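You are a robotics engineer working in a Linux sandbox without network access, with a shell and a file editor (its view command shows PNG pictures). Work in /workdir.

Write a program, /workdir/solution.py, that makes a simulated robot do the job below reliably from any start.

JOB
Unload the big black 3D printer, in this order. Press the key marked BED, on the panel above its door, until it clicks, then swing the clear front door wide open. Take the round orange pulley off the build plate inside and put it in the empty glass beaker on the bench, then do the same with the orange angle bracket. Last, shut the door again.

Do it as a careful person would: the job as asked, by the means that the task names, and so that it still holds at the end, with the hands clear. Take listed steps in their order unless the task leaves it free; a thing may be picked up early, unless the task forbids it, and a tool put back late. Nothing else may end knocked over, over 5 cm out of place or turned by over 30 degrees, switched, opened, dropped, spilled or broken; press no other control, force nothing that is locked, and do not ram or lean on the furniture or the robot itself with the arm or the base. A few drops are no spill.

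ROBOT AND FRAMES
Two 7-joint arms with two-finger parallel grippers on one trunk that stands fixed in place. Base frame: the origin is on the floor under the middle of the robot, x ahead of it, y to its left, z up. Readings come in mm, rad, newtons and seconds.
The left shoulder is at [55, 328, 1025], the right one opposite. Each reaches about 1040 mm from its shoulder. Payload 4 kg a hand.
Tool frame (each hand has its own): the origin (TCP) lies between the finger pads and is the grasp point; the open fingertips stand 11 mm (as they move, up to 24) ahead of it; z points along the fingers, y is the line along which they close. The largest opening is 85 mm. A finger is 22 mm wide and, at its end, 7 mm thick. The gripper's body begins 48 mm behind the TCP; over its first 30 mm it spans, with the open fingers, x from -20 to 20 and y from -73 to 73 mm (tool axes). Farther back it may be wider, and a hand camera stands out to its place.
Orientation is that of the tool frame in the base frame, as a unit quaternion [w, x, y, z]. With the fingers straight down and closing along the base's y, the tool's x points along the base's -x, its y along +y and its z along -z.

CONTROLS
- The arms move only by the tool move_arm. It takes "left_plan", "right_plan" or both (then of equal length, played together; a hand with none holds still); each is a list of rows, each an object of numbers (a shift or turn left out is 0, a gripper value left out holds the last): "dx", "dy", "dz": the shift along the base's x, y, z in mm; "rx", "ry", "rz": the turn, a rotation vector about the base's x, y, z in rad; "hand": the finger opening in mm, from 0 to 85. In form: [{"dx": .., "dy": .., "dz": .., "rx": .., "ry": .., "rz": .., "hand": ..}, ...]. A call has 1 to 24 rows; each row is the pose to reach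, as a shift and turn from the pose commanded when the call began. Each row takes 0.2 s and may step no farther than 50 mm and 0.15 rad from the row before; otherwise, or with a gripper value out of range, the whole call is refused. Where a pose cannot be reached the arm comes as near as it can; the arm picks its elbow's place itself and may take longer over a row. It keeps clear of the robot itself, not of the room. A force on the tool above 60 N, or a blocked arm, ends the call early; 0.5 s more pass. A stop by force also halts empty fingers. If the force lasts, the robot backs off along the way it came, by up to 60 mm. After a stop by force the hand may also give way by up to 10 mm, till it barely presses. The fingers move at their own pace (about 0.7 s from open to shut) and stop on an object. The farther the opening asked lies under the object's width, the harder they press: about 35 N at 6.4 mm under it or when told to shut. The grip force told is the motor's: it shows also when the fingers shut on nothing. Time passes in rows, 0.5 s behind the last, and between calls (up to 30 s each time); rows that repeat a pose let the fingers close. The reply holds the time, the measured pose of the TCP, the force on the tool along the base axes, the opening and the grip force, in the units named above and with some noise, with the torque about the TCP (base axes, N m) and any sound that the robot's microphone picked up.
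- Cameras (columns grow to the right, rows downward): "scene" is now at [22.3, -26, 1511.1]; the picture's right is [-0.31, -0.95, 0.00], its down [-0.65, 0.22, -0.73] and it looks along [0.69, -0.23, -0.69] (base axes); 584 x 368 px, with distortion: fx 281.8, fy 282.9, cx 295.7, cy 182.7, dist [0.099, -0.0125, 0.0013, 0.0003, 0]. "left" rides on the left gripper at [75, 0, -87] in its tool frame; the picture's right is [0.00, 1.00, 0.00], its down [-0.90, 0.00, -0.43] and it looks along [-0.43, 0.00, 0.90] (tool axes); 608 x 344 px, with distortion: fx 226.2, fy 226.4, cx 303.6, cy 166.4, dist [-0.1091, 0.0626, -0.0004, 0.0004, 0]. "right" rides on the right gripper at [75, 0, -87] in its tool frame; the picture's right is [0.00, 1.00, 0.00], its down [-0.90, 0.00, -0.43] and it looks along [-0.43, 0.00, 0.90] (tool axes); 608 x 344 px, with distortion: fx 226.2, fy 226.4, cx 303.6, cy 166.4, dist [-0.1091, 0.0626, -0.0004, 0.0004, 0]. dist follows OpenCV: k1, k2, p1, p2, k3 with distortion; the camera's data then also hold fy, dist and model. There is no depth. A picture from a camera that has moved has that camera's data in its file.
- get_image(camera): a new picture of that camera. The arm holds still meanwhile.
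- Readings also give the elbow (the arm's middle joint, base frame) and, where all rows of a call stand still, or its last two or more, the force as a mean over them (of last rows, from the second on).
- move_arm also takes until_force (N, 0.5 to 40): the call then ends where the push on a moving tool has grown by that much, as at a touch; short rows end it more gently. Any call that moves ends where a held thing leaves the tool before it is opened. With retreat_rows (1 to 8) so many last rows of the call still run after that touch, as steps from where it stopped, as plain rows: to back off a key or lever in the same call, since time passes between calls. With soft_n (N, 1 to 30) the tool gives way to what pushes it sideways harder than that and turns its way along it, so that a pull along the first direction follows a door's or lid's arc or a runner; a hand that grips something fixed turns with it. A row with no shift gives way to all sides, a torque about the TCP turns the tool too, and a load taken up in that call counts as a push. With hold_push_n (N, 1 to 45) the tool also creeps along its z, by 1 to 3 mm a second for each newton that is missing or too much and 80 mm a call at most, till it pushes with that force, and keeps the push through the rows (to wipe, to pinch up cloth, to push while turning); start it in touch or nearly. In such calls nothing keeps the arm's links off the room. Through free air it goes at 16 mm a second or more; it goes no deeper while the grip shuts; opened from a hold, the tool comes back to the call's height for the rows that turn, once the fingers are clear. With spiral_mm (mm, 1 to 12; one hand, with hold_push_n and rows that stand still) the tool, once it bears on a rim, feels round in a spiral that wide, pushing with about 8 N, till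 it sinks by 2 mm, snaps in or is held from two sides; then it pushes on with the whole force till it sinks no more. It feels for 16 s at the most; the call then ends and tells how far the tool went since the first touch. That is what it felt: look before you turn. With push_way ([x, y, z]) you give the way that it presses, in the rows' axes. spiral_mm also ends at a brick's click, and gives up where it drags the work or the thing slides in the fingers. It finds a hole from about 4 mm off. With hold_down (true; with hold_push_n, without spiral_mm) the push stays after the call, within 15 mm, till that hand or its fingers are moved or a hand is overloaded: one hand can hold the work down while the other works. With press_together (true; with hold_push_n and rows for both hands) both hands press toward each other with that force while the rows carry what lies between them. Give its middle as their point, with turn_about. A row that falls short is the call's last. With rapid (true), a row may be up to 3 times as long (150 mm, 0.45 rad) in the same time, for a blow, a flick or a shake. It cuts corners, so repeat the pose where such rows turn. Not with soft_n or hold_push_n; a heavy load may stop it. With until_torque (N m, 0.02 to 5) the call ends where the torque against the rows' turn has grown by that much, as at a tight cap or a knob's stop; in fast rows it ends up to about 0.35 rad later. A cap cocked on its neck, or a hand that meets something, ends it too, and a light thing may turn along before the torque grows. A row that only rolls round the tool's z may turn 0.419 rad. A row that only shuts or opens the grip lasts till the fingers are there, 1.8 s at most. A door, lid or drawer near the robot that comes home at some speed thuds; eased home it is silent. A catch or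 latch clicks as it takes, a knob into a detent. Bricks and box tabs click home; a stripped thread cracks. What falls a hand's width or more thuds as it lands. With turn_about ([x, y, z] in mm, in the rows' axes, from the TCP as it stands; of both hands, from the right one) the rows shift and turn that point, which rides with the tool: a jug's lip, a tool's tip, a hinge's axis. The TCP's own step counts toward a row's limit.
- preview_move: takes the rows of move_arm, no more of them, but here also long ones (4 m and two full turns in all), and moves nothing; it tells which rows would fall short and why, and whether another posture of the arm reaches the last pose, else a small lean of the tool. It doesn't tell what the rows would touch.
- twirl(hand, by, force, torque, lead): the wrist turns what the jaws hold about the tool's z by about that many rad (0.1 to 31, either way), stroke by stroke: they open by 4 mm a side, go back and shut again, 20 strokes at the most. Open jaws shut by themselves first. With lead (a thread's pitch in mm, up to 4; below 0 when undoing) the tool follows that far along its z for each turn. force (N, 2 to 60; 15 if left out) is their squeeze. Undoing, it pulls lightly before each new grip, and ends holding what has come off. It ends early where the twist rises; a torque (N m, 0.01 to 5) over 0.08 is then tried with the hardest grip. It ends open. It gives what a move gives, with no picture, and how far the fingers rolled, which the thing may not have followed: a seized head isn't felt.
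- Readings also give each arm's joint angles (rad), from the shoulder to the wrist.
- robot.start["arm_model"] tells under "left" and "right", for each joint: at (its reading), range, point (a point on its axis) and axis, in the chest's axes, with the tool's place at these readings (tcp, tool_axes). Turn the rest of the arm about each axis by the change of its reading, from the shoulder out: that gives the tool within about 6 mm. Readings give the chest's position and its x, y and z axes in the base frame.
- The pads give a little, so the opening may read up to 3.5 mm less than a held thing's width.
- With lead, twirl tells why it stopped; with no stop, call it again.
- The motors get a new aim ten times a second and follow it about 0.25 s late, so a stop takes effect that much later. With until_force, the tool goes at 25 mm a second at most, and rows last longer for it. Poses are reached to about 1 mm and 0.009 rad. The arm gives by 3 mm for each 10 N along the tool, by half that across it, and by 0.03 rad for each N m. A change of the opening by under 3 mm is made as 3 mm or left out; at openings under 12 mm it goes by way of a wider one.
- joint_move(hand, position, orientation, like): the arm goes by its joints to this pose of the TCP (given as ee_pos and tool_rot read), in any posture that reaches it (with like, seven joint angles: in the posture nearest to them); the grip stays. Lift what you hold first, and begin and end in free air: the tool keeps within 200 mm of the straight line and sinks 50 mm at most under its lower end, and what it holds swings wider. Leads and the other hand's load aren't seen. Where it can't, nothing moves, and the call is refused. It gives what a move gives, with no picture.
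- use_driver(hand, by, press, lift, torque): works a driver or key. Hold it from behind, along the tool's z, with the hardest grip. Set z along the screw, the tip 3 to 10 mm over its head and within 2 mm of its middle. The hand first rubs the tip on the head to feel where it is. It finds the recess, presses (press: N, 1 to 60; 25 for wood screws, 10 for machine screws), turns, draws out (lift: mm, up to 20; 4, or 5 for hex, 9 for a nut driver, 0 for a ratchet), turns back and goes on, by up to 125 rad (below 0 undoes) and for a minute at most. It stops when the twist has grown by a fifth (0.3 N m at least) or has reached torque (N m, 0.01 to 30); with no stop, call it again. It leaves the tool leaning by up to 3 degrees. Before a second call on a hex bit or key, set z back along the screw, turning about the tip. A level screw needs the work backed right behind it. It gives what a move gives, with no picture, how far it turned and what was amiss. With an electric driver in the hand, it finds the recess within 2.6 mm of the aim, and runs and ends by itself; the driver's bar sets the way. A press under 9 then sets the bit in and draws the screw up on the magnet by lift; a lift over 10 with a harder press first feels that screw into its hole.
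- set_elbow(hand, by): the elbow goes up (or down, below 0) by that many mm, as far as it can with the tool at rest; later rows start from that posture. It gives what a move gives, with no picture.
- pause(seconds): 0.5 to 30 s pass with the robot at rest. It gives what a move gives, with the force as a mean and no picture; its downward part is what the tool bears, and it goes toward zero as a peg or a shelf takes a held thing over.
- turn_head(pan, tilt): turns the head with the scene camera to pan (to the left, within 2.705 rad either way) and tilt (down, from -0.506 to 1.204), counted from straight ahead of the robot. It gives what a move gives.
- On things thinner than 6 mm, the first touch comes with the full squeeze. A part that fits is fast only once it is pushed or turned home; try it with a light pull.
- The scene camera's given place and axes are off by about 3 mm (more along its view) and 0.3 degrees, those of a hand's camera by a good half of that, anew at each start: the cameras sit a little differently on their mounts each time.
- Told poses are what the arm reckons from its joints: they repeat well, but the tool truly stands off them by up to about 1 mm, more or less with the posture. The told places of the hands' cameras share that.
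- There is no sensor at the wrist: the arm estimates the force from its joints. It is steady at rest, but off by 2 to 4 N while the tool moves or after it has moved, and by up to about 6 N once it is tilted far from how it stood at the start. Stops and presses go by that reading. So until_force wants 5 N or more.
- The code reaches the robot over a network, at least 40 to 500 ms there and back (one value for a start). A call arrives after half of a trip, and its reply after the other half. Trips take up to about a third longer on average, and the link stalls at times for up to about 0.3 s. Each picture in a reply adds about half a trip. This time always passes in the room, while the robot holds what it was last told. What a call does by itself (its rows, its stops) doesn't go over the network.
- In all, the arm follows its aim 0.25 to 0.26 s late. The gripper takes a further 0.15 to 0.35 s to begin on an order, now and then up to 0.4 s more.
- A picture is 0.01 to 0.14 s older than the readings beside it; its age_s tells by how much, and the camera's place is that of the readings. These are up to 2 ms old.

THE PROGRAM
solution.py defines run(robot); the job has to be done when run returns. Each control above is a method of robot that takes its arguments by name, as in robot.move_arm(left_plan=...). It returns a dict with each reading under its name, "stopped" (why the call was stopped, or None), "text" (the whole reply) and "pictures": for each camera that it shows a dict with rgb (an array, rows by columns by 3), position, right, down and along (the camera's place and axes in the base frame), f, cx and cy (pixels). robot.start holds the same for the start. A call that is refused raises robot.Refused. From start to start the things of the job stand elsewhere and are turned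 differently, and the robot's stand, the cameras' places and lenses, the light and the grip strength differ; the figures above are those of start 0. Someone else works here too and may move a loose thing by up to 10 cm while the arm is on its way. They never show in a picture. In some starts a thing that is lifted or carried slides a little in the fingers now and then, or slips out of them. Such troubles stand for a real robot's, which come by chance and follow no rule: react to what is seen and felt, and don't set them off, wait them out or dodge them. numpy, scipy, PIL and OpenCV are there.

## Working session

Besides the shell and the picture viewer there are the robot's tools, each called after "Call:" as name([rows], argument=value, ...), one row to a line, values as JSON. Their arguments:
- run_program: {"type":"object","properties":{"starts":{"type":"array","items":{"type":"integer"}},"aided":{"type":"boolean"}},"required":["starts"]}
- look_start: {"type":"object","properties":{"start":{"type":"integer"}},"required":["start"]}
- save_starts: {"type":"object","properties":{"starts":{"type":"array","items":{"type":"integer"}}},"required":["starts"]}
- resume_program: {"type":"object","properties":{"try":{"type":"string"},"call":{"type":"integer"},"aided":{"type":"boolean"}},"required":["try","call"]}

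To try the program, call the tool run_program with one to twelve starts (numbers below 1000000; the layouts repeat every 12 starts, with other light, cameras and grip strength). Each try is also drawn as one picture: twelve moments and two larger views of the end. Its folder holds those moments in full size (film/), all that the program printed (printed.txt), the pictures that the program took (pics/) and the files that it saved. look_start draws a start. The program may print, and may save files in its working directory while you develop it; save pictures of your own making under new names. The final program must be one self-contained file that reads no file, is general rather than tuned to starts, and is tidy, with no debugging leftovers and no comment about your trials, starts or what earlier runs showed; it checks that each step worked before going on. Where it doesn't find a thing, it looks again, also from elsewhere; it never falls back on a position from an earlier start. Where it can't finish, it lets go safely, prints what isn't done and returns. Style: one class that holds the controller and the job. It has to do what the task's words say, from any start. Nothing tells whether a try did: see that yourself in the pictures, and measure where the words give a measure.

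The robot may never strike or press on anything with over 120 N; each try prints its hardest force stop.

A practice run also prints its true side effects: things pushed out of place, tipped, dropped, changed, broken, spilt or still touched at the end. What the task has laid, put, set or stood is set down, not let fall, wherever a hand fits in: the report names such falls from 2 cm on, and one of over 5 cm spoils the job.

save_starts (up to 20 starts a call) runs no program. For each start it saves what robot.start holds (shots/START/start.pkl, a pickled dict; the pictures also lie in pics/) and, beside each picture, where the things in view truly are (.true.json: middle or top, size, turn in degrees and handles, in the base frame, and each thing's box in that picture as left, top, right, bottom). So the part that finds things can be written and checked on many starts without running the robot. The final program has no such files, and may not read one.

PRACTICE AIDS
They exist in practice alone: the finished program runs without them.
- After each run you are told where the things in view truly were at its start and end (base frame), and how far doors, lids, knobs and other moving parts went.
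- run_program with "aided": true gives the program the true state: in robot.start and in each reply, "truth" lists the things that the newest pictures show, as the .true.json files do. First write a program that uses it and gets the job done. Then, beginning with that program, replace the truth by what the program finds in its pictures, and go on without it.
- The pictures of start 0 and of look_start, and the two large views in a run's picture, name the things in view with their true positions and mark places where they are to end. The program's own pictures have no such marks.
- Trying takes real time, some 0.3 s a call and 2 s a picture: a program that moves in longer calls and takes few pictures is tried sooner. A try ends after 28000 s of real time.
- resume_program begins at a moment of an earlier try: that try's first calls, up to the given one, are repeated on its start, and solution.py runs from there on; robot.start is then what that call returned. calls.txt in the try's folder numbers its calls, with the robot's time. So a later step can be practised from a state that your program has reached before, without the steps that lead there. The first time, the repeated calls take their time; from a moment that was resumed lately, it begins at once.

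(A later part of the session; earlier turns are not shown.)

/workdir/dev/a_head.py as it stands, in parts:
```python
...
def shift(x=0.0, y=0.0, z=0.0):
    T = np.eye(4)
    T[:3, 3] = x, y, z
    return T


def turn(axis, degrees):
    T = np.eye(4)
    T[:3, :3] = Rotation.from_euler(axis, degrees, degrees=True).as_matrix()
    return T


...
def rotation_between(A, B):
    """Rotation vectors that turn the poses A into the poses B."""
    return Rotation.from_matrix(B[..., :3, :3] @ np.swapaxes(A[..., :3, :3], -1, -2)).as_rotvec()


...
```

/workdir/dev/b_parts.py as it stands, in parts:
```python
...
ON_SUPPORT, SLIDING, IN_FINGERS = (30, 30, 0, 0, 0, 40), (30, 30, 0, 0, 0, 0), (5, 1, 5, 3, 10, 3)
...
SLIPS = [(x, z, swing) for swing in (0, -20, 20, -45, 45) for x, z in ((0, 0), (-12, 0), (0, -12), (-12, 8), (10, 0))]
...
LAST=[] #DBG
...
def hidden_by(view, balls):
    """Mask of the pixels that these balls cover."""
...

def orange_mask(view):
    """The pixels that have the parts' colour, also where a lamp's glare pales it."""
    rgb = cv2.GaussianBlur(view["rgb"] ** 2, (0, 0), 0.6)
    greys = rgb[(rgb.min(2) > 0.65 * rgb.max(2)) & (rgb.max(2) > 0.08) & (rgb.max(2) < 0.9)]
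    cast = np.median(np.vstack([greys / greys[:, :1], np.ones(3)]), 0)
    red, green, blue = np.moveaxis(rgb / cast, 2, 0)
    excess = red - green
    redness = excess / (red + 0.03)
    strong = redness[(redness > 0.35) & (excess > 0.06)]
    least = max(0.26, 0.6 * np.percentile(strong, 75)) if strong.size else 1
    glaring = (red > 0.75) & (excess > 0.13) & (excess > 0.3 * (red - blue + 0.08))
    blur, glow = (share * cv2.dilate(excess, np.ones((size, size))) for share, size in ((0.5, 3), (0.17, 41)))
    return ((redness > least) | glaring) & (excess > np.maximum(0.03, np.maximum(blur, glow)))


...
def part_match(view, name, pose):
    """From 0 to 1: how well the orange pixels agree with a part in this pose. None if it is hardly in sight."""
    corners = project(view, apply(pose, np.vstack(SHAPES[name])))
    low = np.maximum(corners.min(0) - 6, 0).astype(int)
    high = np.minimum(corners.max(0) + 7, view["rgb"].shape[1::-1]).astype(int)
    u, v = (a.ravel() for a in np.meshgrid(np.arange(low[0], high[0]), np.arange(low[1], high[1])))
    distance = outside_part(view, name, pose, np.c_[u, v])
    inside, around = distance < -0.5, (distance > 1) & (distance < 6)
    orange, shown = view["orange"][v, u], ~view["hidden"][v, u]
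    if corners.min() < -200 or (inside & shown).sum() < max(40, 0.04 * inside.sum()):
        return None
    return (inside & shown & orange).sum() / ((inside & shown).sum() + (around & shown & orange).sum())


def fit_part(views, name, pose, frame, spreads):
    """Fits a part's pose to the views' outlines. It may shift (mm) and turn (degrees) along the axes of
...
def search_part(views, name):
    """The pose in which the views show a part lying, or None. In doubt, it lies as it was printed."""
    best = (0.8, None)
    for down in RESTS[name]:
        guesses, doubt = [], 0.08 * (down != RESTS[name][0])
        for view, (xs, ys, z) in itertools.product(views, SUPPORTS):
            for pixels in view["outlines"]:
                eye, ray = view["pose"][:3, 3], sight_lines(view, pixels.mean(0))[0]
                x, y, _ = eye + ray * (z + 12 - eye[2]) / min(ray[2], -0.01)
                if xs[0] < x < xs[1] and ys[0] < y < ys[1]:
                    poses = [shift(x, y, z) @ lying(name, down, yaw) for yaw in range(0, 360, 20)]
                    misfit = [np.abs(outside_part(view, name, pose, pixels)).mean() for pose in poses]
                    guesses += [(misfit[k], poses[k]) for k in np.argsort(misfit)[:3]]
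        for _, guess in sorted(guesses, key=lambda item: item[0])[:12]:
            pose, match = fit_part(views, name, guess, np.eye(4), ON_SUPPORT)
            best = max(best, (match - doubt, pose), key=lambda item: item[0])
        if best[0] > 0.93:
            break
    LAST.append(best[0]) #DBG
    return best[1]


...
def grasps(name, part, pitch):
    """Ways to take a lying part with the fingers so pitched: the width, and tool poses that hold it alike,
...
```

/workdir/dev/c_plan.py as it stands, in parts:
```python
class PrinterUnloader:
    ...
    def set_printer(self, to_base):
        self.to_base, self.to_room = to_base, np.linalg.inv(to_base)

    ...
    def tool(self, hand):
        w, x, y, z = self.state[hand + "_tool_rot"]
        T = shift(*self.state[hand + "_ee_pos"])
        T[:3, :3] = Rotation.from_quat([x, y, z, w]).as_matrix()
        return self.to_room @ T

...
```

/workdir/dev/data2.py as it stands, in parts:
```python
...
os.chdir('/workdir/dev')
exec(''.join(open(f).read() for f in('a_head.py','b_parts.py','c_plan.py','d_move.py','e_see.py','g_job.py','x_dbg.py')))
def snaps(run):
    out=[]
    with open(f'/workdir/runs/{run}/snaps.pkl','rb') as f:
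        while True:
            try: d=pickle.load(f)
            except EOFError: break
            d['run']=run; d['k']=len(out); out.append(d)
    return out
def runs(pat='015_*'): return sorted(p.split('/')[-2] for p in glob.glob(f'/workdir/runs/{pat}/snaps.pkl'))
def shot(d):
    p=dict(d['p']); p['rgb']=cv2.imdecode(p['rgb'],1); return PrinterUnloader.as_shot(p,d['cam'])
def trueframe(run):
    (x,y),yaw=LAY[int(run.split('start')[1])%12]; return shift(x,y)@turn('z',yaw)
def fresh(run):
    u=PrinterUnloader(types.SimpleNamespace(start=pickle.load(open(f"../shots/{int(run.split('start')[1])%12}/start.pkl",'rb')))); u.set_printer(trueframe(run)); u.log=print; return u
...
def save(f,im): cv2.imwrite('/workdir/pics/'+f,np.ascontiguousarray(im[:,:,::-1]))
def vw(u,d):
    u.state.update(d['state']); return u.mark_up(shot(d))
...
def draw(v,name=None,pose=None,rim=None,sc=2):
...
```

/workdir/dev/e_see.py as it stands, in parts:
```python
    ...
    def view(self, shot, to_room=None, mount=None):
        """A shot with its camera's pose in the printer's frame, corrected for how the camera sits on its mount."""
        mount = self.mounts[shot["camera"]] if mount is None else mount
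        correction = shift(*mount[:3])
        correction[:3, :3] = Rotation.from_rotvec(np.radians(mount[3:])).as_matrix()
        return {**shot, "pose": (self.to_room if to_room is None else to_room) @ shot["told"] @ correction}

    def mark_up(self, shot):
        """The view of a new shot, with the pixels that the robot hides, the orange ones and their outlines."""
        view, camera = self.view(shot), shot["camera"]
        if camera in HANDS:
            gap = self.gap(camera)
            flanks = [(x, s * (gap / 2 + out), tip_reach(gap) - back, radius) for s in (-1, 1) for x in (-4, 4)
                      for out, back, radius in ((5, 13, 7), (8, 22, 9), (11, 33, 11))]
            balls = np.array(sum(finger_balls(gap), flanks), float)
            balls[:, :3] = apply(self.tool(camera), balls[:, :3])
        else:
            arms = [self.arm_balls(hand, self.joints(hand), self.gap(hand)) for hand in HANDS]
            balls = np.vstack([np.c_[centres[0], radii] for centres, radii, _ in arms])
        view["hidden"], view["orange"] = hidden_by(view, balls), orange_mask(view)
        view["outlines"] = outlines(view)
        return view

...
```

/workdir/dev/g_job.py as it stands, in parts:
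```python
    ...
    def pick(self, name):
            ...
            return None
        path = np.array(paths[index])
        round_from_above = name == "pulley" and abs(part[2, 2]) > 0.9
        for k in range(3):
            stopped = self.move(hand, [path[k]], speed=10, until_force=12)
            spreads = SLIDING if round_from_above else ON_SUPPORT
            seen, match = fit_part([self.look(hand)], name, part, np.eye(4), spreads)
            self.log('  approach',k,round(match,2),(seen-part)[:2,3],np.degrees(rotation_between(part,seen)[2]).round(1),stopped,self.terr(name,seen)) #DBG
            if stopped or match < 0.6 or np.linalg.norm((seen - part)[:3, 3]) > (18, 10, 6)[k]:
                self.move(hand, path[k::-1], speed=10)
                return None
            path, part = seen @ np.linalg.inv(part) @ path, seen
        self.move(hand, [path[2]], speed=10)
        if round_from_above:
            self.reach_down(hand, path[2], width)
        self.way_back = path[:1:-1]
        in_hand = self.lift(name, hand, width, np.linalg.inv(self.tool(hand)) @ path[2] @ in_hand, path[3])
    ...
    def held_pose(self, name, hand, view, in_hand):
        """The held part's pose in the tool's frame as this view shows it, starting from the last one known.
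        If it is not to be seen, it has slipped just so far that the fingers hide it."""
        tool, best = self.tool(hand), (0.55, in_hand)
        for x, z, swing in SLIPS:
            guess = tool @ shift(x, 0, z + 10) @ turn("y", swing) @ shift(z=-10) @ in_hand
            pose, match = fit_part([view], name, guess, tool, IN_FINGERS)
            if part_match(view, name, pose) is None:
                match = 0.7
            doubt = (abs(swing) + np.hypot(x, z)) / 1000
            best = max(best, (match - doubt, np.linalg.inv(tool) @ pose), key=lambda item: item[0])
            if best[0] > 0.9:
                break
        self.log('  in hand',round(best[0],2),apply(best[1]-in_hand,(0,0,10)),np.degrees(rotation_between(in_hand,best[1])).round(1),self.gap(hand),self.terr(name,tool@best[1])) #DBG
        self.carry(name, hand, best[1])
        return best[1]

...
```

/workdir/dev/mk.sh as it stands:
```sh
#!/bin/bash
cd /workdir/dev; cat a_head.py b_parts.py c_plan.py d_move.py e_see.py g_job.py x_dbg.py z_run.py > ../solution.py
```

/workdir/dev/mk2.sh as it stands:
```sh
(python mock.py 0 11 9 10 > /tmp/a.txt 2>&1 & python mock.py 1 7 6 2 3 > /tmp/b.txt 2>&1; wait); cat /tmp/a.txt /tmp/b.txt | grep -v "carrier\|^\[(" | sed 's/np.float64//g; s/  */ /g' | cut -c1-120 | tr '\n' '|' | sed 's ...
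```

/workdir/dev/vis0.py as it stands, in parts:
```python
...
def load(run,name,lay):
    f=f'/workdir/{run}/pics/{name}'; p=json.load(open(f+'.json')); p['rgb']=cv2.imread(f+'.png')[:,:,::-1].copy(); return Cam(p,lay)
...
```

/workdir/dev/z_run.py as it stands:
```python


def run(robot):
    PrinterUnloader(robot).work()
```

```bash
cd /workdir/dev && export OMP_NUM_THREADS=1 OPENBLAS_NUM_THREADS=1; cp b_parts.py b_prev.py; cp e_see.py e_prev.py; python3 - <<'EOF'
def sub(f,a,b):
    s=open(f).read(); assert s.count(a)==1,(f,a,s.count(a)); open(f,'w').write(s.replace(a,b))
sub('b_parts.py','''def orange_mask(view):
    """The pixels that have the parts' colour, also where a lamp's glare pales it."""''','''def orange_masks(view):
    """The pixels that have the parts' colour, also where a lamp's glare pales it, and those that have
    only a tinge of it, as in deep shade."""''')
sub('b_parts.py','''    return ((redness > least) | glaring) & (excess > np.maximum(0.03, np.maximum(blur, glow)))
''','''    orange = ((redness > least) | glaring) & (excess > np.maximum(0.03, np.maximum(blur, glow)))
    return orange, (redness > 0.12) & ~orange
''')
sub('b_parts.py','''    return (inside & shown & orange).sum() / ((inside & shown).sum() + (around & shown & orange).sum())
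''','''    found = (orange + 0.7 * view["tinged"][v, u])[inside & shown].sum()
    return found / ((inside & shown).sum() + (around & shown & orange).sum())
''')
sub('e_see.py','''        view["hidden"], view["orange"] = hidden_by(view, balls), orange_mask(view)
''','''        view["hidden"] = hidden_by(view, balls)
        view["orange"], view["tinged"] = orange_masks(view)
''')
EOF
cat > t57.py <<'EOF'
__name__='x'; exec(open('/workdir/dev/data2.py').read())
def outl(view,shade):
    unsure = ndimage.binary_dilation(view["hidden"]|shade, iterations=2, border_value=1)
    contours, _ = cv2.findContours(view["orange"].astype(np.uint8), cv2.RETR_EXTERNAL, cv2.CHAIN_APPROX_NONE)
    kept = [c[~unsure[c[:, 0, 1], c[:, 0, 0]], 0].astype(float) for c in contours if cv2.contourArea(c) > 25]
    return [pixels for pixels in kept if len(pixels) > 15]
R=[]
for run in sum((runs(p+'_*') for p in sys.argv[2:]),[]):
    S=snaps(run); u=fresh(run); name='pulley'; k=0
    for d in S:
        if 'place' in d['tag']: name='bracket'
        if d['tag'][1]!='pick' or d['load'][d['cam']] is not None: k=0; continue
        u.set_printer(d['to_base']); u.mounts=d['mounts']; v=vw(u,d); true=u.to_room@trueframe(run)@shift(139,-143 if name=='pulley' else -233,914)
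        row=[run,d['k'],name,k]; k+=1
        for var in range(3):
            w=dict(v)
            if var==0: w['tinged']=v['tinged']*0
            if var==2: w['outlines']=outl(v,ndimage.binary_opening(v['tinged']&(v['rgb'][...,0]<0.45),np.ones((4,4))))
            p,m=fit_part([w],name,shift(1.5,1)@true,np.eye(4),SLIDING if name=='pulley' else ON_SUPPORT)
            row.append((m,*(p-true)[:2,3],np.degrees(rotation_between(true,p)[2])))
        R.append(row)
pickle.dump(R,open(sys.argv[1],'wb'))
EOF
(python3 t57.py r1.pkl 021 022 023 & python3 t57.py r2.pkl 015 016 044 045; wait); cat > t58.py <<'EOF'
import pickle,numpy as np
np.set_printoptions(precision=2,suppress=True,linewidth=170)
R=pickle.load(open('r1.pkl','rb'))+pickle.load(open('r2.pkl','rb'))
for name in('pulley','bracket'):
  for k in range(3):
    A=np.array([r[4:] for r in R if r[2]==name and r[3]==k]); A=A[(np.hypot(A[:,0,1],A[:,0,2])<7)&(A[:,0,0]>0.3)]
    for var in range(A.shape[1]): a=A[:,var]; print(name,k,var,len(a),'match',np.percentile(a[:,0],[0,5,50]),'x',np.percentile(a[:,1],[0,50,100]),'sd %.2f'%a[:,1].std(),'y',np.percentile(a[:,2],[0,100]),'yaw',np.percentile(a[:,3],[0,100]))
EOF
python3 t58.py
```

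```text
Traceback (most recent call last):
  File "/workdir/dev/t57.py", line 12, in <module>
    if d['tag'][1]!='pick' or d['load'][d['cam']] is not None: k=0; continue
       ~~~~~~~~^^^
IndexError: list index out of range
Traceback (most recent call last):
  File "/workdir/dev/t58.py", line 3, in <module>
    R=pickle.load(open('r1.pkl','rb'))+pickle.load(open('r2.pkl','rb'))
                                                   ~~~~^^^^^^^^^^^^^^^
FileNotFoundError: [Errno 2] No such file or directory: 'r2.pkl'
```

```bash
cd /workdir/dev && export OMP_NUM_THREADS=1 OPENBLAS_NUM_THREADS=1; sed -i "s/d\['tag'\]\[1\]!='pick'/d['tag'][1:2]!=['pick']/" t57.py; python3 t57.py r2.pkl 015 016 044 045 2>&1 | tail -3; python3 t58.py
```

```text
pulley 0 0 41 match [0.88 0.96 0.98] x [-1.1   0.76  4.17] sd 1.18 y [-2.02  1.41] yaw [0. 0.]
pulley 0 1 41 match [0.96 0.96 0.99] x [-1.1   0.76  4.17] sd 1.18 y [-2.02  1.41] yaw [0. 0.]
pulley 0 2 41 match [0.96 0.96 0.99] x [-1.1   0.76  4.17] sd 1.19 y [-2.03  1.41] yaw [0. 0.]
pulley 1 0 40 match [0.9  0.95 0.98] x [-1.01  0.51  3.27] sd 1.06 y [-1.56  1.53] yaw [0. 0.]
pulley 1 1 40 match [0.95 0.95 0.98] x [-1.01  0.51  3.27] sd 1.06 y [-1.56  1.53] yaw [0. 0.]
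pulley 1 2 40 match [0.95 0.95 0.98] x [-0.86  0.77  3.31] sd 1.05 y [-1.6   1.53] yaw [0. 0.]
pulley 2 0 40 match [0.94 0.97 0.99] x [-1.99 -0.08  2.01] sd 1.01 y [-2.03  1.15] yaw [0. 0.]
pulley 2 1 40 match [0.94 0.97 0.99] x [-1.99 -0.08  2.01] sd 1.01 y [-2.03  1.15] yaw [0. 0.]
pulley 2 2 40 match [0.94 0.96 0.98] x [-1.26  0.42  3.18] sd 1.00 y [-1.99  1.54] yaw [0. 0.]
bracket 0 0 46 match [0.35 0.87 0.98] x [-2.17  1.85  4.04] sd 1.20 y [-2.36  1.22] yaw [-2.73 12.17]
bracket 0 1 46 match [0.41 0.94 0.99] x [-2.17  1.85  4.04] sd 1.20 y [-2.36  1.22] yaw [-2.73 12.17]
bracket 0 2 46 match [0.41 0.94 0.99] x [-2.17  1.85  4.04] sd 1.20 y [-2.36  1.22] yaw [-2.73 12.17]
bracket 1 0 44 match [0.65 0.75 0.97] x [-1.88  0.66  3.36] sd 1.15 y [-2.41  0.86] yaw [-2.18  2.21]
bracket 1 1 44 match [0.87 0.89 0.99] x [-1.88  0.66  3.36] sd 1.15 y [-2.41  0.86] yaw [-2.18  2.21]
bracket 1 2 44 match [0.86 0.87 0.99] x [-1.99  0.53  3.36] sd 1.25 y [-2.41  0.86] yaw [-2.18  2.21]
bracket 2 0 44 match [0.47 0.48 0.96] x [-1.37  0.03  2.56] sd 1.04 y [-2.94  1.16] yaw [-0.47  2.39]
bracket 2 1 44 match [0.74 0.76 0.98] x [-1.37  0.03  2.56] sd 1.04 y [-2.94  1.16] yaw [-0.47  2.39]
bracket 2 2 44 match [0.74 0.76 0.98] x [-1.35 -0.    2.56] sd 1.02 y [-2.94  1.16] yaw [-0.47  2.45]
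```

```bash
cd /workdir/dev && export OMP_NUM_THREADS=1 OPENBLAS_NUM_THREADS=1; sed -i 's/if stopped or match < 0.6 or np.linalg.norm((seen - part)\[:3, 3\]) > (18, 10, 6)\[k\]:/if stopped or match < 0.6 - k \/ 15 or np.linalg.norm((seen - part)[:3, 3]) > (18, 10, 6)[k]:/' g_job.py; grep -n 'match < 0.6' g_job.py; cat > t59.py <<'EOF'
__name__='x'; exec(open('/workdir/dev/data2.py').read())
n=0
for run in sum((runs(p+'_*') for p in sys.argv[1:]),[]):
    S=snaps(run); u=fresh(run); gone=False; pair=[]
    for d in S:
        if 'place' in d['tag']: gone=True
        if 'find_part' not in d['tag']: pair=[]; continue
        u.set_printer(d['to_base']); u.mounts=d['mounts']; pair.append(vw(u,d))
        if len(pair)<2: continue
        out=[]; odd=False
        for name,y in(('pulley',-143),('bracket',-233)):
            p=search_part(pair,name); want=not(gone and name=='pulley')
            bad=(p is not None)!=want or (p is not None and (np.hypot(p[0,3]-139,p[1,3]-y)>6 or p[2,2]<0.99 or (name=='bracket' and p[0,0]<0.99)))
            odd|=bad; out.append('%s %s %.2f'%(name[0],None if p is None else (p[:3,3].round(),p[2,2].round(1)),LAST[-1]))
        n+=1; pair=[]
        if odd: print(run,d['k'],gone,*out,flush=True)
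print(n,'pairs')
EOF
(timeout 560 python3 t59.py 045 044 022 > m1.txt 2>&1 & timeout 560 python3 t59.py 023 021 > m2.txt 2>&1; wait); cat m1.txt m2.txt | sed 's/array//g; s/np.float64//g' | cut -c1-150 | head -40; sed -n '/felt/,/lowered/p' ../runs/045_start143/log.txt | sed 's/  */ /g' | cut -c1-130
```

```text
214:            if stopped or match < 0.6 - k / 15 or np.linalg.norm((seen - part)[:3, 3]) > (18, 10, 6)[k]:
045_start137 26 True p None 0.80 b (([ 149., -187.,  914.]), (1.0)) 0.99
044_start125 12 False p (([ 142., -172.,  914.]), (1.0)) 0.99 b (([ 141., -233.,  914.]), (1.0)) 0.99
044_start125 23 True p None 0.80 b (([ 152., -239.,  914.]), (1.0)) 0.99
044_start125 28 True p None 0.80 b (([ 147., -241.,  914.]), (1.0)) 0.99
022_start0 13 False p (([  65., -126.,  862.]), (1.0)) 0.85 b (([ 145., -231.,  914.]), (1.0)) 0.99
022_start0 16 False p (([  64., -125.,  862.]), (1.0)) 0.87 b (([ 143., -231.,  914.]), (1.0)) 0.99
022_start0 19 False p (([  82., -184.,  862.]), (1.0)) 0.92 b (([ 144., -231.,  914.]), (1.0)) 1.00
022_start0 23 False p (([  83., -184.,  862.]), (1.0)) 0.92 b (([ 145., -231.,  914.]), (1.0)) 0.99
022_start0 27 False p (([  83., -183.,  862.]), (1.0)) 0.92 b (([ 144., -231.,  914.]), (1.0)) 1.00
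022_start1 27 True p None 0.80 b None 0.80
022_start1 29 True p None 0.80 b None 0.80
022_start1 31 True p None 0.80 b None 0.80
022_start1 33 True p (([113., 139., 810.]), (1.0)) 1.00 b None 0.80
022_start11 16 False p (([ 102., -124.,  914.]), (1.0)) 0.99 b (([ 139., -234.,  914.]), (1.0)) 1.00
022_start11 32 True p None 0.80 b (([  52., -203.,  862.]), (1.0)) 0.98
022_start2 17 False p None 0.80 b (([ 141., -233.,  914.]), (1.0)) 0.99
022_start2 19 False p None 0.80 b (([ 139., -234.,  914.]), (1.0)) 0.98
022_start2 21 False p None 0.80 b (([ 140., -233.,  914.]), (1.0)) 0.99
022_start2 23 False p None 0.80 b None 0.80
022_start3 25 True p None 0.80 b None 0.80
022_start3 27 True p None 0.80 b None 0.80
022_start3 29 True p None 0.80 b None 0.80
022_start3 31 True p (([127., 158., 810.]), (1.0)) 1.00 b (([129., 161., 810.]), (1.0)) 0.81
022_start9 24 True p None 0.80 b (([ 111., -235.,  914.]), (1.0)) 0.98
80 pairs
023_start124 17 False p (([ 146., -229.,  914.]), (1.0)) 0.81 b (([ 143., -233.,  914.]), (1.0)) 0.99
023_start124 19 False p (([ 146., -229.,  914.]), (1.0)) 0.81 b (([ 141., -233.,  914.]), (1.0)) 0.99
023_start124 21 False p None 0.80 b (([ 140., -233.,  914.]), (1.0)) 1.00
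023_start124 23 False p None 0.80 b None 0.80
023_start125 24 True p None 0.80 b (([ 118., -236.,  914.]), (1.0)) 0.92
023_start125 29 True p None 0.80 b None 0.80
023_start125 31 True p None 0.80 b None 0.80
023_start125 33 True p None 0.80 b None 0.80
023_start125 35 True p (([117., 151., 810.]), (1.0)) 1.00 b (([119., 154., 810.]), (1.0)) 0.80
023_start127 11 False p (([ 192., -117.,  914.]), (1.0)) 1.00 b (([ 140., -234.,  914.]), (1.0)) 0.99
023_start129 24 True p None 0.80 b (([ 129., -236.,  914.]), (1.0)) 0.98
023_start130 14 False p (([ 146., -172.,  914.]), (1.0)) 0.99 b (([ 141., -233.,  914.]), (1.0)) 0.98
023_start130 25 True p None 0.80 b (([ 161., -236.,  914.]), (1.0)) 0.99
023_start131 14 False p (([ 164., -125.,  914.]), (1.0)) 1.00 b (([ 140., -234.,  914.]), (1.0)) 1.00
021_start109 8 False p (([ 145., -138.,  914.]), (1.0)) 1.00 b (([ 145., -231.,  914.]), (1.0)) 0.99
[209.9] felt -3.7 left P[ 128.6 -141.4 934.7] F[1.9 1.2 2.2] gap 48.8 gf 0.0 stop stopped in row 14 (left hand): the force on the 
[212.6] gripped left P[ 127.7 -141. 936.2] F[1.6 2.6 3.8] gap 43.2 gf 19.7 stop None
[215.4] in hand 1.0 [ 2.32 0.04 -1.97] [ 0.1 -0.5 0.1] 43.2 
[247.3] rim [-0.69 -3.45] 0.92 0.53 
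[247.3] in hand 0.85 [-17.27 -0.87 14.33] [ -0.2 -37.1 -1.2] 43.2 
[247.3] place 0 ((70, -15), 10, 25, 8.8) 1
[254.3] rim [1.14 1.98] 0.33 0.88 
[254.3] in hand 0.71 [-12.59 -0.01 3.54] [ 1. -27.3 -2.2] 43.2 
[254.3] place 1 ((70, -15), 10, 32, 8.8) 1
[261.4] rim [ 0.33 -0.93] 0.24 0.82 
[261.4] lowered left P[131.4 151.6 937.1] F[1.1 0.4 0.5] gap 43.2 gf 20.2 stop None
```

```bash
cd /workdir/dev && sed -i 's/    best = (0.8, None)/    best = (0.83, None)/' b_parts.py && cat > t60.py <<'EOF'
__name__='x'; exec(open('/workdir/dev/data2.py').read())
run='045_start143'; S=snaps(run); u=fresh(run)
sel=[d for d in S if 214<d['state']['time']<262]
rows=[]
for d in sel:
    u.set_printer(d['to_base']); u.mounts=d['mounts']; v=vw(u,d)
    raw=(255*v['rgb']).astype('uint8')[120:300,204:404]
    m=(v['orange'][...,None]*np.array([255,160,0])+v['tinged'][...,None]*np.array([90,50,0])+v['hidden'][...,None]*np.array([0,0,120])).astype('uint8')[120:300,204:404]
    rows.append(np.vstack([raw,m])); print(d['k'],d['state']['time'],d['load'])
save('p143.png',cv2.resize(np.hstack(rows),None,fx=1.8,fy=1.8,interpolation=0))
EOF
python3 t60.py | cut -c1-200
```

```text
15 215.4 {'left': (np.float64(-3.882308398273814), np.float64(0.38198829815319435), np.float64(15.233349574521776), np.float64(24.166091947189148)), 'right': None}
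16 247.3 {'left': (np.float64(-1.5612670142147564), np.float64(0.42660184138892276), np.float64(13.261343908372139), np.float64(24.166091947189145)), 'right': None}
17 254.3 {'left': (np.float64(-18.827472946545235), np.float64(-0.44291073487933375), np.float64(27.587808780073445), np.float64(24.166091947189148)), 'right': None}
18 261.4 {'left': (np.float64(-31.415241013183632), np.float64(-0.44871438815529174), np.float64(31.128874300948176), np.float64(24.166091947189148)), 'right': None}
```

View /workdir/pics/p143.png

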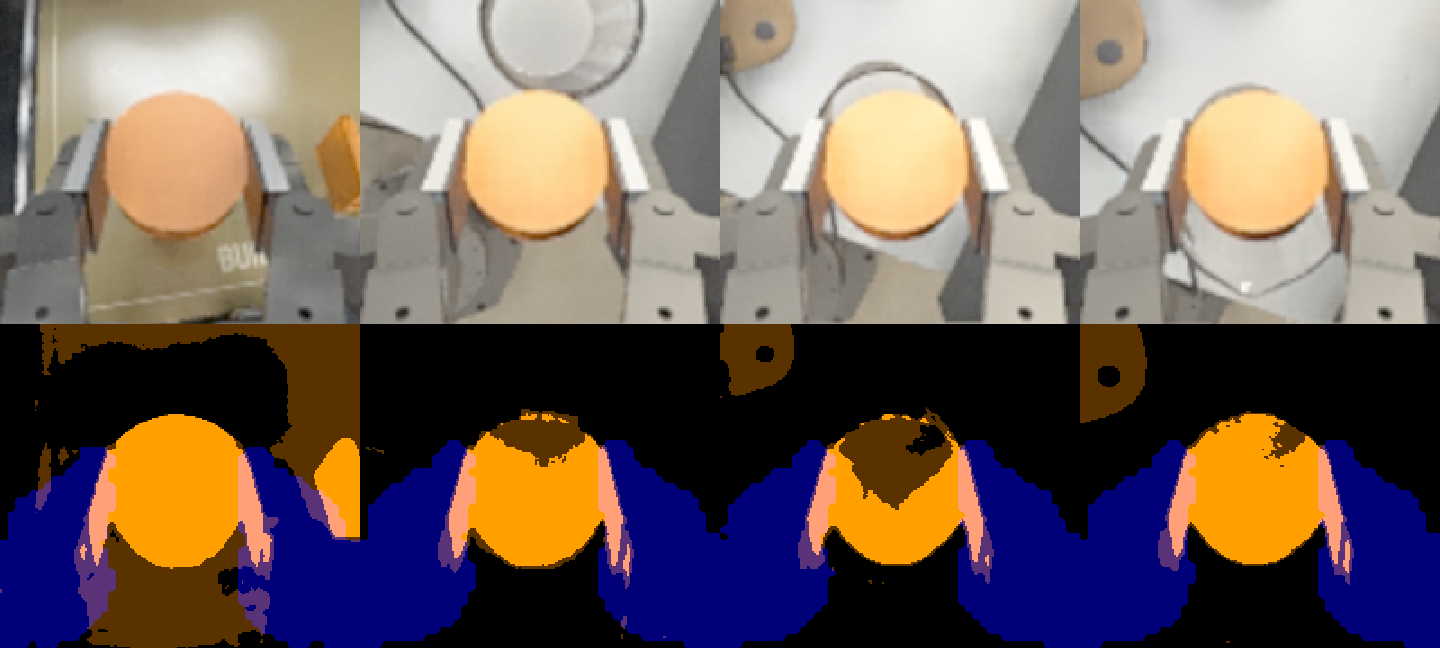

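```bash
cd /workdir/dev && export OMP_NUM_THREADS=1 OPENBLAS_NUM_THREADS=1; cat > t61.py <<'EOF'
__name__='x'; exec(open('/workdir/dev/data2.py').read())
run='045_start143'; S=snaps(run); u=fresh(run)
for k in (15,16,17):
    v=shot(S[k]); rgb=cv2.GaussianBlur(v["rgb"] ** 2, (0, 0), 0.6)
    greys = rgb[(rgb.min(2) > 0.65 * rgb.max(2)) & (rgb.max(2) > 0.08) & (rgb.max(2) < 0.9)]
    print(k,'cast',np.median(greys/greys[:,:1],0),*[rgb[y,300] for y in (176,185,200,220,240,262)])
# clipped, yellowish pixels: how often, and on what
for run in runs('0[24][345]_*'):
    S=snaps(run); out={}
    for d in S:
        if d['cam']=='scene' or not({'find_part','pick','place'}&set(d['tag'])): continue
        rgb=cv2.GaussianBlur(shot(d)['rgb']**2,(0,0),0.6); m=(rgb[...,0]>0.93)&(rgb[...,0]-rgb[...,2]>0.35)&(rgb[...,0]-rgb[...,1]<0.3*(rgb[...,0]-rgb[...,2]+.08))
        m=ndimage.binary_opening(m,np.ones((3,3)))
        t='place' if 'place' in d['tag'] else 'plate'
        if m.sum()>out.get(t,(100,))[0]: out[t]=(int(m.sum()),d['k'])
    if out: print(run,out)
EOF
python3 t61.py
```

```text
15 cast [1.   1.01 0.99] [0.9  0.55 0.32] [0.9  0.54 0.29] [0.86 0.5  0.27] [0.79 0.44 0.23] [0.76 0.42 0.21] [0.27 0.2  0.1 ]
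16 cast [1.   0.98 0.95] [0.99 0.8  0.45] [1.   0.81 0.46] [0.99 0.78 0.41] [1.   0.74 0.36] [0.99 0.62 0.29] [0.44 0.39 0.3 ]
17 cast [1.   0.98 0.95] [1.   0.83 0.47] [1.   0.86 0.5 ] [1.   0.84 0.48] [1.   0.81 0.43] [1.   0.68 0.33] [0.47 0.44 0.38]
023_start121 {'place': (533, 19), 'plate': (845, 21)}
023_start123 {'plate': (687, 10)}
023_start124 {'plate': (963, 16)}
023_start125 {'plate': (108, 18)}
023_start128 {'plate': (124, 11)}
023_start130 {'plate': (132, 7)}
023_start131 {'place': (2183, 19)}
045_start133 {'plate': (213, 9)}
045_start134 {'plate': (352, 10), 'place': (770, 18)}
045_start137 {'plate': (270, 11)}
045_start138 {'place': (1206, 27)}
045_start142 {'place': (893, 18)}
045_start143 {'place': (1908, 17)}
```

```bash
cd /workdir/dev && export OMP_NUM_THREADS=1 OPENBLAS_NUM_THREADS=1; cat > t62.py <<'EOF'
__name__='x'; exec(open('/workdir/dev/data2.py').read())
ims=[]
for run,k in (('023_start121',19),('023_start121',21),('023_start123',10),('023_start124',16),('023_start131',19),('045_start134',10),('045_start134',18),('045_start138',27),('045_start142',18)):
    v=shot(snaps(run)[k]); rgb=cv2.GaussianBlur(v['rgb']**2,(0,0),0.6); o=orange_masks(v)[0]
    m=(rgb[...,0]>0.93)&(rgb[...,0]-rgb[...,2]>0.3)&~o; im=(255*v['rgb']).astype('uint8')
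    for mm,c in((o,(0,200,0)),(ndimage.binary_opening(m,np.ones((3,3))),(0,0,255))): im[mm&~ndimage.binary_erosion(mm)]=c
    ims.append(im[20:320,74:534])
save('clip.png',np.vstack([np.hstack(ims[i:i+3]) for i in(0,3,6)]))
EOF
python3 t62.py
```

```text
(no output)
```

View /workdir/pics/clip.png

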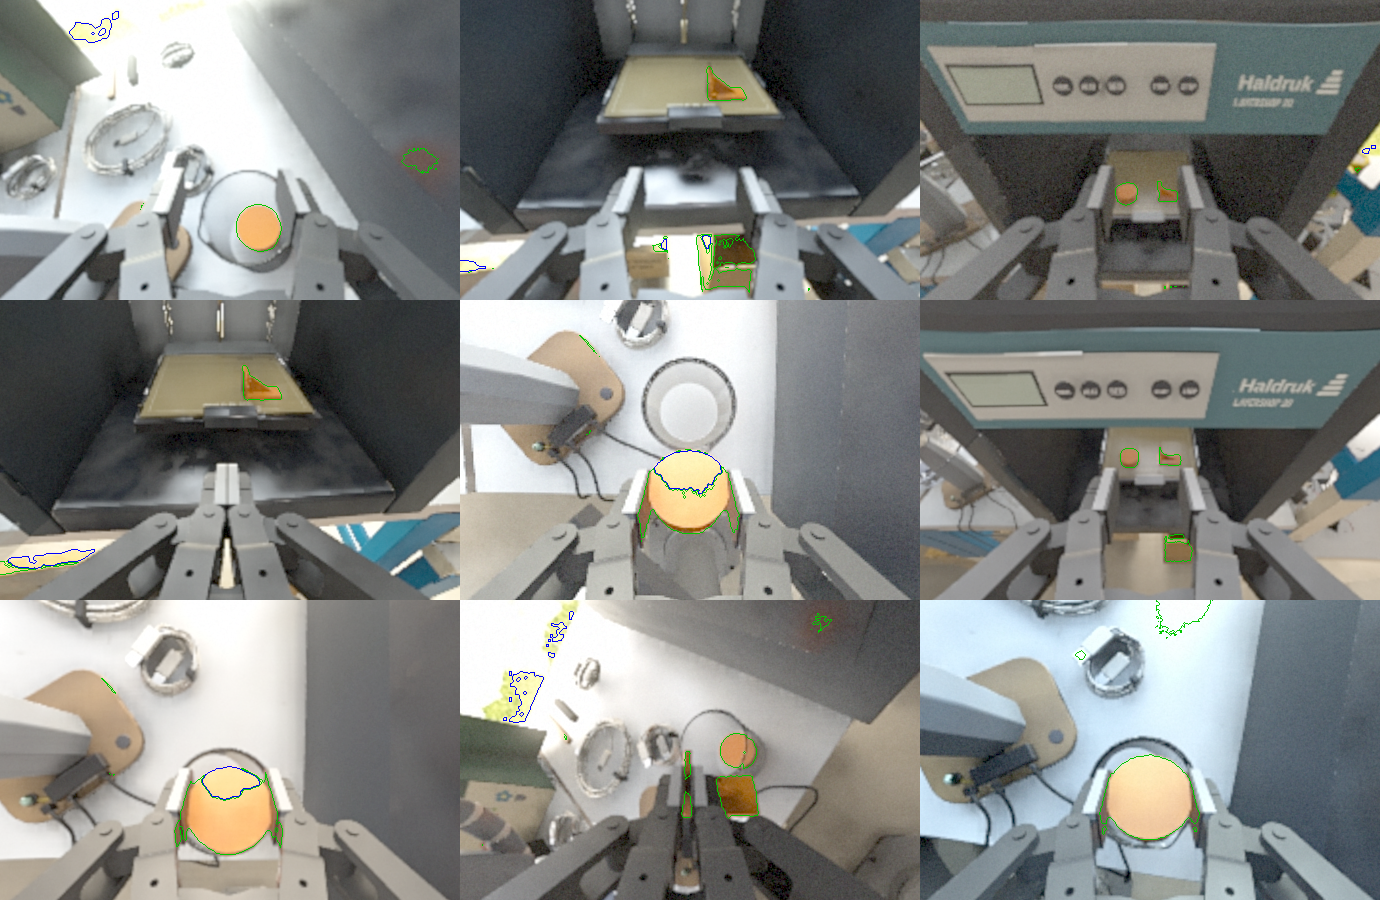

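```bash
cd /workdir/dev && export OMP_NUM_THREADS=1 OPENBLAS_NUM_THREADS=1; python3 - <<'EOF'
def sub(f,a,b):
    s=open(f).read(); assert s.count(a)==1,(f,a,s.count(a)); open(f,'w').write(s.replace(a,b))
sub('b_parts.py','''    glaring = (red > 0.75) & (excess > 0.13) & (excess > 0.3 * (red - blue + 0.08))
''','''    warmth = rgb[..., 0] - rgb[..., 2]
    glaring = (red > 0.75) & (excess > 0.13) & (excess > 0.3 * (red - blue + 0.08)) & (warmth > 0.08)
''')
sub('b_parts.py','''    return orange, (redness > 0.12) & ~orange
''','''    overexposed = (red > 0.93) & (warmth > 0.3)
    if overexposed.mean() < 0.04:
        orange = ndimage.binary_propagation(orange, mask=orange | overexposed)
    return orange, (redness > 0.11 + 0.25 * red) & ~orange
''')
EOF
cat > t63.py <<'EOF'
# replay the in-hand fits of whole runs
__name__='x'; exec(open('/workdir/dev/data2.py').read())
for run in sum((runs(p+'_*') for p in sys.argv[1:]),[]):
    S=snaps(run); u=fresh(run); out=[]; name='pulley'
    def log(*a): out.append('%.2f(%.0f,%.0f,%.0f)'%(a[1],a[2][0],a[2][2],a[3][1]))
    u.log=log
    for i,d in enumerate(S):
        if 'landed' in d['tag']: name='bracket'
        if d['tag'][1:2] not in(['lift'],['place']) or d['load'][d['cam']] is None: continue
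        u.set_printer(d['to_base']); u.mounts=d['mounts']; v=vw(u,d); h=d['cam']
        if d['tag'][1]=='lift':
            T=u.tool(h); pitch=np.degrees(np.arcsin(-T[2,2])); part=shift(0,0,914); g=grasps(name,part,pitch)[0][1]
            ih=np.linalg.inv(shift(z=-3*(name=='pulley'))@g[0 if name=='bracket' else 18][0])@part; out.append('| '+name[0])
        ih=u.held_pose(name,h,v,ih)
    print(run[4:],*out,flush=True)
EOF
(python3 t57.py r1.pkl 021 022 023; python3 t57.py r2.pkl 015 016 044 045; python3 t58.py | grep ' 1 4. match' | cut -c1-130 ) > m1.txt 2>&1 & python3 t63.py 044 045 > m2.txt 2>&1; wait; cat m1.txt; cut -c1-210 m2.txt
```

```text
pulley 0 1 41 match [0.91 0.97 0.99] x [-1.1   0.76  4.17] sd 1.18 y [-2.    1.41] yaw [0. 0.]
pulley 1 1 40 match [0.95 0.95 0.98] x [-1.01  0.51  3.27] sd 1.05 y [-1.56  1.53] yaw [0. 0.]
pulley 2 1 40 match [0.94 0.97 0.99] x [-1.99 -0.08  2.01] sd 1.01 y [-2.03  1.15] yaw [0. 0.]
bracket 0 1 46 match [0.37 0.91 0.99] x [-2.17  1.84  4.04] sd 1.20 y [-2.36  1.22] yaw [-2.73 12.17]
bracket 1 1 44 match [0.84 0.85 0.98] x [-1.87  0.66  3.35] sd 1.20 y [-2.41  0.86] yaw [-2.03  2.21]
bracket 2 1 44 match [0.73 0.74 0.97] x [-1.37  0.03  2.56] sd 1.04 y [-2.94  1.17] yaw [-0.47  2.39]
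start124 | p 1.00(1,-2,4) 1.00(-0,-2,-0) 1.00(-0,0,1) 1.00(-1,1,0) | b 0.96(1,1,1) 0.94(-5,4,-2) 0.94(-0,1,-0) 0.90(1,-0,-2)
start125 | p 0.99(1,-2,2) 1.00(-2,-3,5) 1.00(-0,-3,2) 1.00(0,-0,1) | b 0.97(1,-2,0) 0.94(-21,-0,-6) 0.99(1,-1,-3) 0.69(5,-5,-8)
start129 | p 0.99(2,-2,2) 1.00(-3,-2,6) 1.00(0,0,2) 1.00(-0,0,0) | b 0.99(1,-3,2) 0.99(-6,6,-6) 0.96(-0,0,1) 0.81(0,1,-2)
start131 | p 0.99(2,-2,-1) 0.99(-1,1,3) 0.99(-1,1,1) 0.99(1,-0,0) | b 0.99(3,-3,2) 0.94(-3,6,-2) 0.99(-1,0,-2) 1.00(-0,-0,0)
start132 | p 0.99(2,-2,1) 1.00(-1,2,2) 1.00(0,0,1) 1.00(0,-0,0) | b 0.98(2,-3,4) 0.89(-2,4,1) 0.88(-2,1,-3) 0.94(-0,0,0)
start133 | p 0.99(2,-2,1) 1.00(-0,1,1) 1.00(0,-1,1) 1.00(-0,1,3) | b 0.98(0,-2,2) 0.83(2,-8,2) 0.98(-7,11,-6) 0.85(1,-1,-2)
start134 | p 0.99(2,-1,1) 1.00(-5,-8,0) 1.00(-0,0,0) 1.00(0,-0,1) | b 0.98(2,-2,1) 0.96(-11,2,-7) 0.98(-1,1,2) 0.69(10,-4,-24)
start135 | p 0.99(2,-3,6) 0.99(-2,2,0) 0.99(2,-2,-3) 0.99(-2,1,0) | b 0.98(1,-1,1) 0.90(-2,2,-1) 0.97(-2,3,0) 0.81(6,-8,-4)
start136 | p 0.98(2,-1,1) 1.00(0,0,1) 1.00(-0,0,1) 1.00(-0,0,0) | b 0.98(0,-1,2) 0.85(-8,5,-8) 0.98(-1,2,1) 0.79(0,1,-4)
start137 | p 1.00(2,-2,-0) 1.00(-2,1,1) 1.00(-0,-0,3) 1.00(-0,0,-1) | b 1.00(1,-2,2) 0.98(-5,2,-8) 0.96(-1,2,0) 0.77(-2,4,-6)
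start138 | p 0.99(1,-1,1) 1.00(-2,4,-6) 1.00(1,-1,5) 1.00(-1,1,1) | b 0.98(-2,2,1) 0.97(-3,2,1) 0.83(-1,1,-2) 0.75(17,-19,24)
start139 | p 0.99(1,-2,-1) 1.00(-1,2,-2) 1.00(-0,0,3) 1.00(-0,0,1) | b 0.98(2,-2,2) 0.90(-5,7,-3) 0.98(-1,0,-0) 0.83(6,-11,3)
start140 | p 1.00(0,-0,-0) 1.00(0,0,3) 1.00(-0,1,0) 1.00(-0,0,0) | b 0.99(0,1,0) 0.94(0,-1,-1) 0.90(-2,3,1) 0.74(-0,0,-2)
start141 | p 0.99(1,-2,2) 1.00(-1,-0,4) 1.00(0,-0,-1) 1.00(-0,1,0) | b 0.99(2,-3,2) 0.98(-2,2,-0) 0.93(-0,1,0) 0.88(2,-2,3)
start142 | p 1.00(-1,2,8) 1.00(0,-3,-0) 1.00(-0,1,0) 1.00(0,-1,-0)
start143 | p 1.00(3,-1,-0) 0.99(-2,-0,4) 1.00(-0,1,0) 1.00(0,-0,1) | b 0.99(3,-4,4) 0.98(-1,2,-1) 0.86(-1,2,3) 0.86(7,-9,2)
```

```bash
cd /workdir/dev && export OMP_NUM_THREADS=1 OPENBLAS_NUM_THREADS=1; cat > t64.py <<'EOF'
__name__='x'; exec(open('/workdir/dev/data2.py').read())
cols=[]
for run in sys.argv[1:]:
    S=snaps(run); u=fresh(run); name='pulley'; u.log=lambda *a:0; ims=[]
    for i,d in enumerate(S):
        if 'landed' in d['tag']: name='bracket'
        if name=='pulley' or d['tag'][1:2] not in(['lift'],['place']) or d['load'][d['cam']] is None: continue
        u.set_printer(d['to_base']); u.mounts=d['mounts']; v=vw(u,d); h=d['cam']; T=u.tool(h)
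        if d['tag'][1]=='lift':
            pitch=np.degrees(np.arcsin(-T[2,2])); part=shift(0,0,914); ih=np.linalg.inv(grasps(name,part,pitch)[0][1][0][0])@part
        ih=u.held_pose(name,h,v,ih)
        if len(ims)<3: ims.append(draw(v,name,T@ih,sc=2)[270:550,540:880])
    cols.append(np.vstack(ims))
save('bh.png',np.hstack(cols))
EOF
python3 t64.py 045_start133 045_start136 045_start138 045_start143
```

```text
(no output)
```

View /workdir/pics/bh.png

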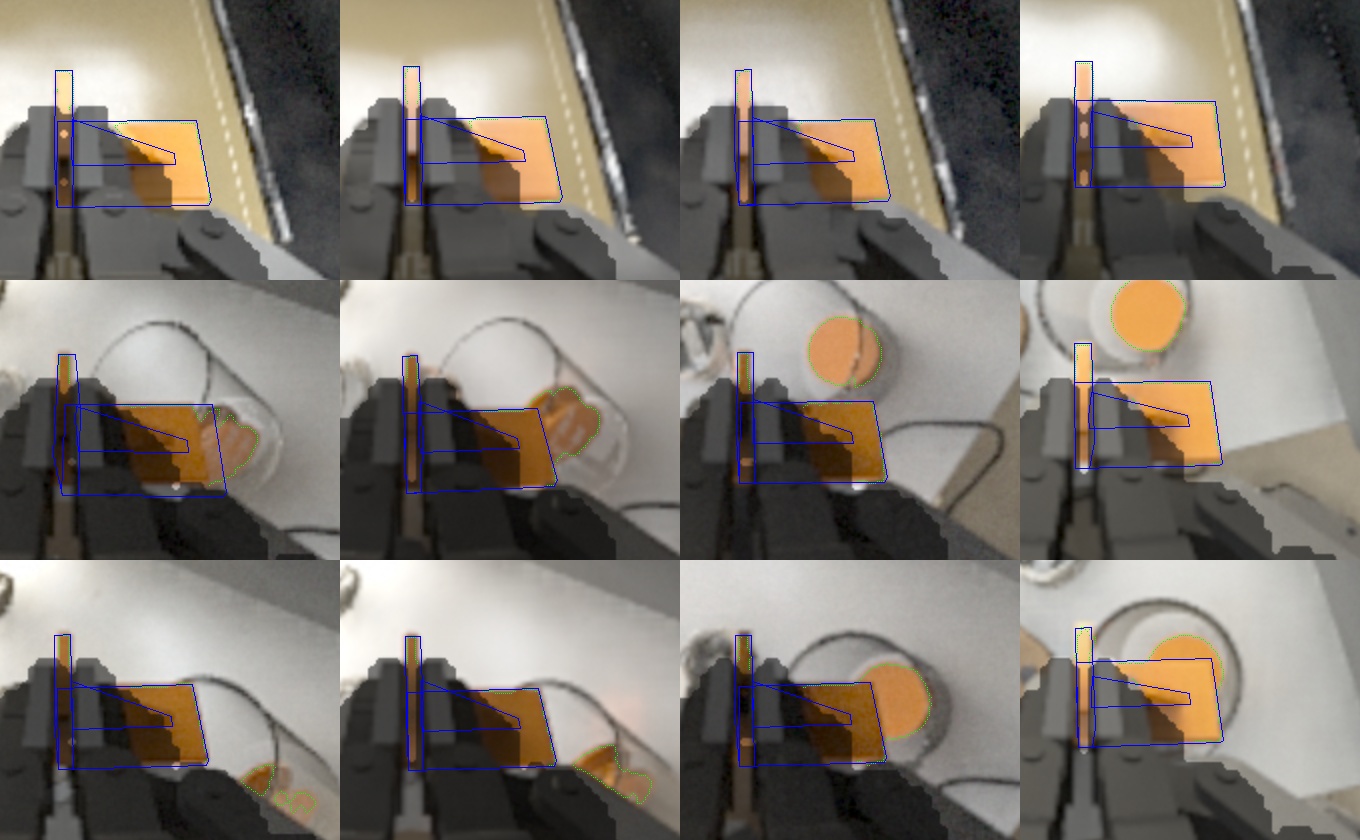

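```bash
cd /workdir/dev && export OMP_NUM_THREADS=1 OPENBLAS_NUM_THREADS=1; python3 - <<'EOF'
s=open('g_job.py').read()
a=s.index('        tool, best = self.tool(hand), (0.55, in_hand)'); b=s.index("            if best[0] > 0.9:\n                break\n        self.log('  in hand'")
s=s[:a]+'''        def score(held):
            match = part_match(view, name, tool @ held)
            return 0.7 if match is None else match

        tool = self.tool(hand)
        best = (np.clip(score(in_hand) + 0.08, 0.55, 0.9), in_hand)
        for x, z, swing in SLIPS:
            guess = tool @ shift(x, 0, z + 10) @ turn("y", swing) @ shift(z=-10) @ in_hand
            held = np.linalg.inv(tool) @ fit_part([view], name, guess, tool, IN_FINGERS)[0]
            doubt = (abs(swing) + np.hypot(x, z)) / 1000
            best = max(best, (score(held) - doubt, held), key=lambda item: item[0])
'''+s[b:]
open('g_job.py','w').write(s)
EOF
python3 t63.py 044 045 2>&1 | sed 's/| p.*| b/| b/' | cut -c1-120; ./mk.sh
```

```text
start124 | b 0.96(1,1,1) 0.94(-5,4,-2) 0.94(-0,1,-0) 0.90(1,-0,-2)
start125 | b 0.97(1,-2,0) 0.94(-21,-0,-6) 0.99(1,-1,-3) 0.76(0,0,0)
start129 | b 0.99(1,-3,2) 0.99(-6,6,-6) 0.96(-0,0,1) 0.88(0,0,0)
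start131 | b 0.99(3,-3,2) 0.94(-3,6,-2) 0.99(-1,0,-2) 1.00(-0,-0,0)
start132 | b 0.98(2,-3,4) 0.90(0,0,0) 0.90(0,0,0) 0.93(-3,3,-2)
start133 | b 0.98(0,-2,2) 0.83(2,-8,2) 0.98(-7,11,-6) 0.90(0,0,0)
start134 | b 0.98(2,-2,1) 0.96(-11,2,-7) 0.98(-1,1,2) 0.81(0,0,0)
start135 | b 0.98(1,-1,1) 0.90(0,0,0) 0.97(-4,5,-1) 0.88(0,0,0)
start136 | b 0.98(0,-1,2) 0.85(-8,5,-8) 0.98(-1,2,1) 0.87(0,0,0)
start137 | b 1.00(1,-2,2) 0.98(-5,2,-8) 0.96(-1,2,0) 0.85(0,0,0)
start138 | b 0.98(-2,2,1) 0.97(-3,2,1) 0.90(0,0,0) 0.82(0,0,0)
start139 | b 0.98(2,-2,2) 0.90(-5,7,-3) 0.98(-1,0,-0) 0.84(0,0,0)
start140 | b 0.99(0,1,0) 0.94(0,-1,-1) 0.90(0,0,0) 0.82(0,0,0)
start141 | b 0.99(2,-3,2) 0.98(-2,2,-0) 0.93(-0,1,0) 0.90(0,0,0)
start142 | p 1.00(-1,2,8) 1.00(0,-3,-0) 1.00(-0,1,0) 1.00(0,-1,-0)
start143 | b 0.99(3,-4,4) 0.98(-1,2,-1) 0.90(0,0,0) 0.89(0,0,0)
```

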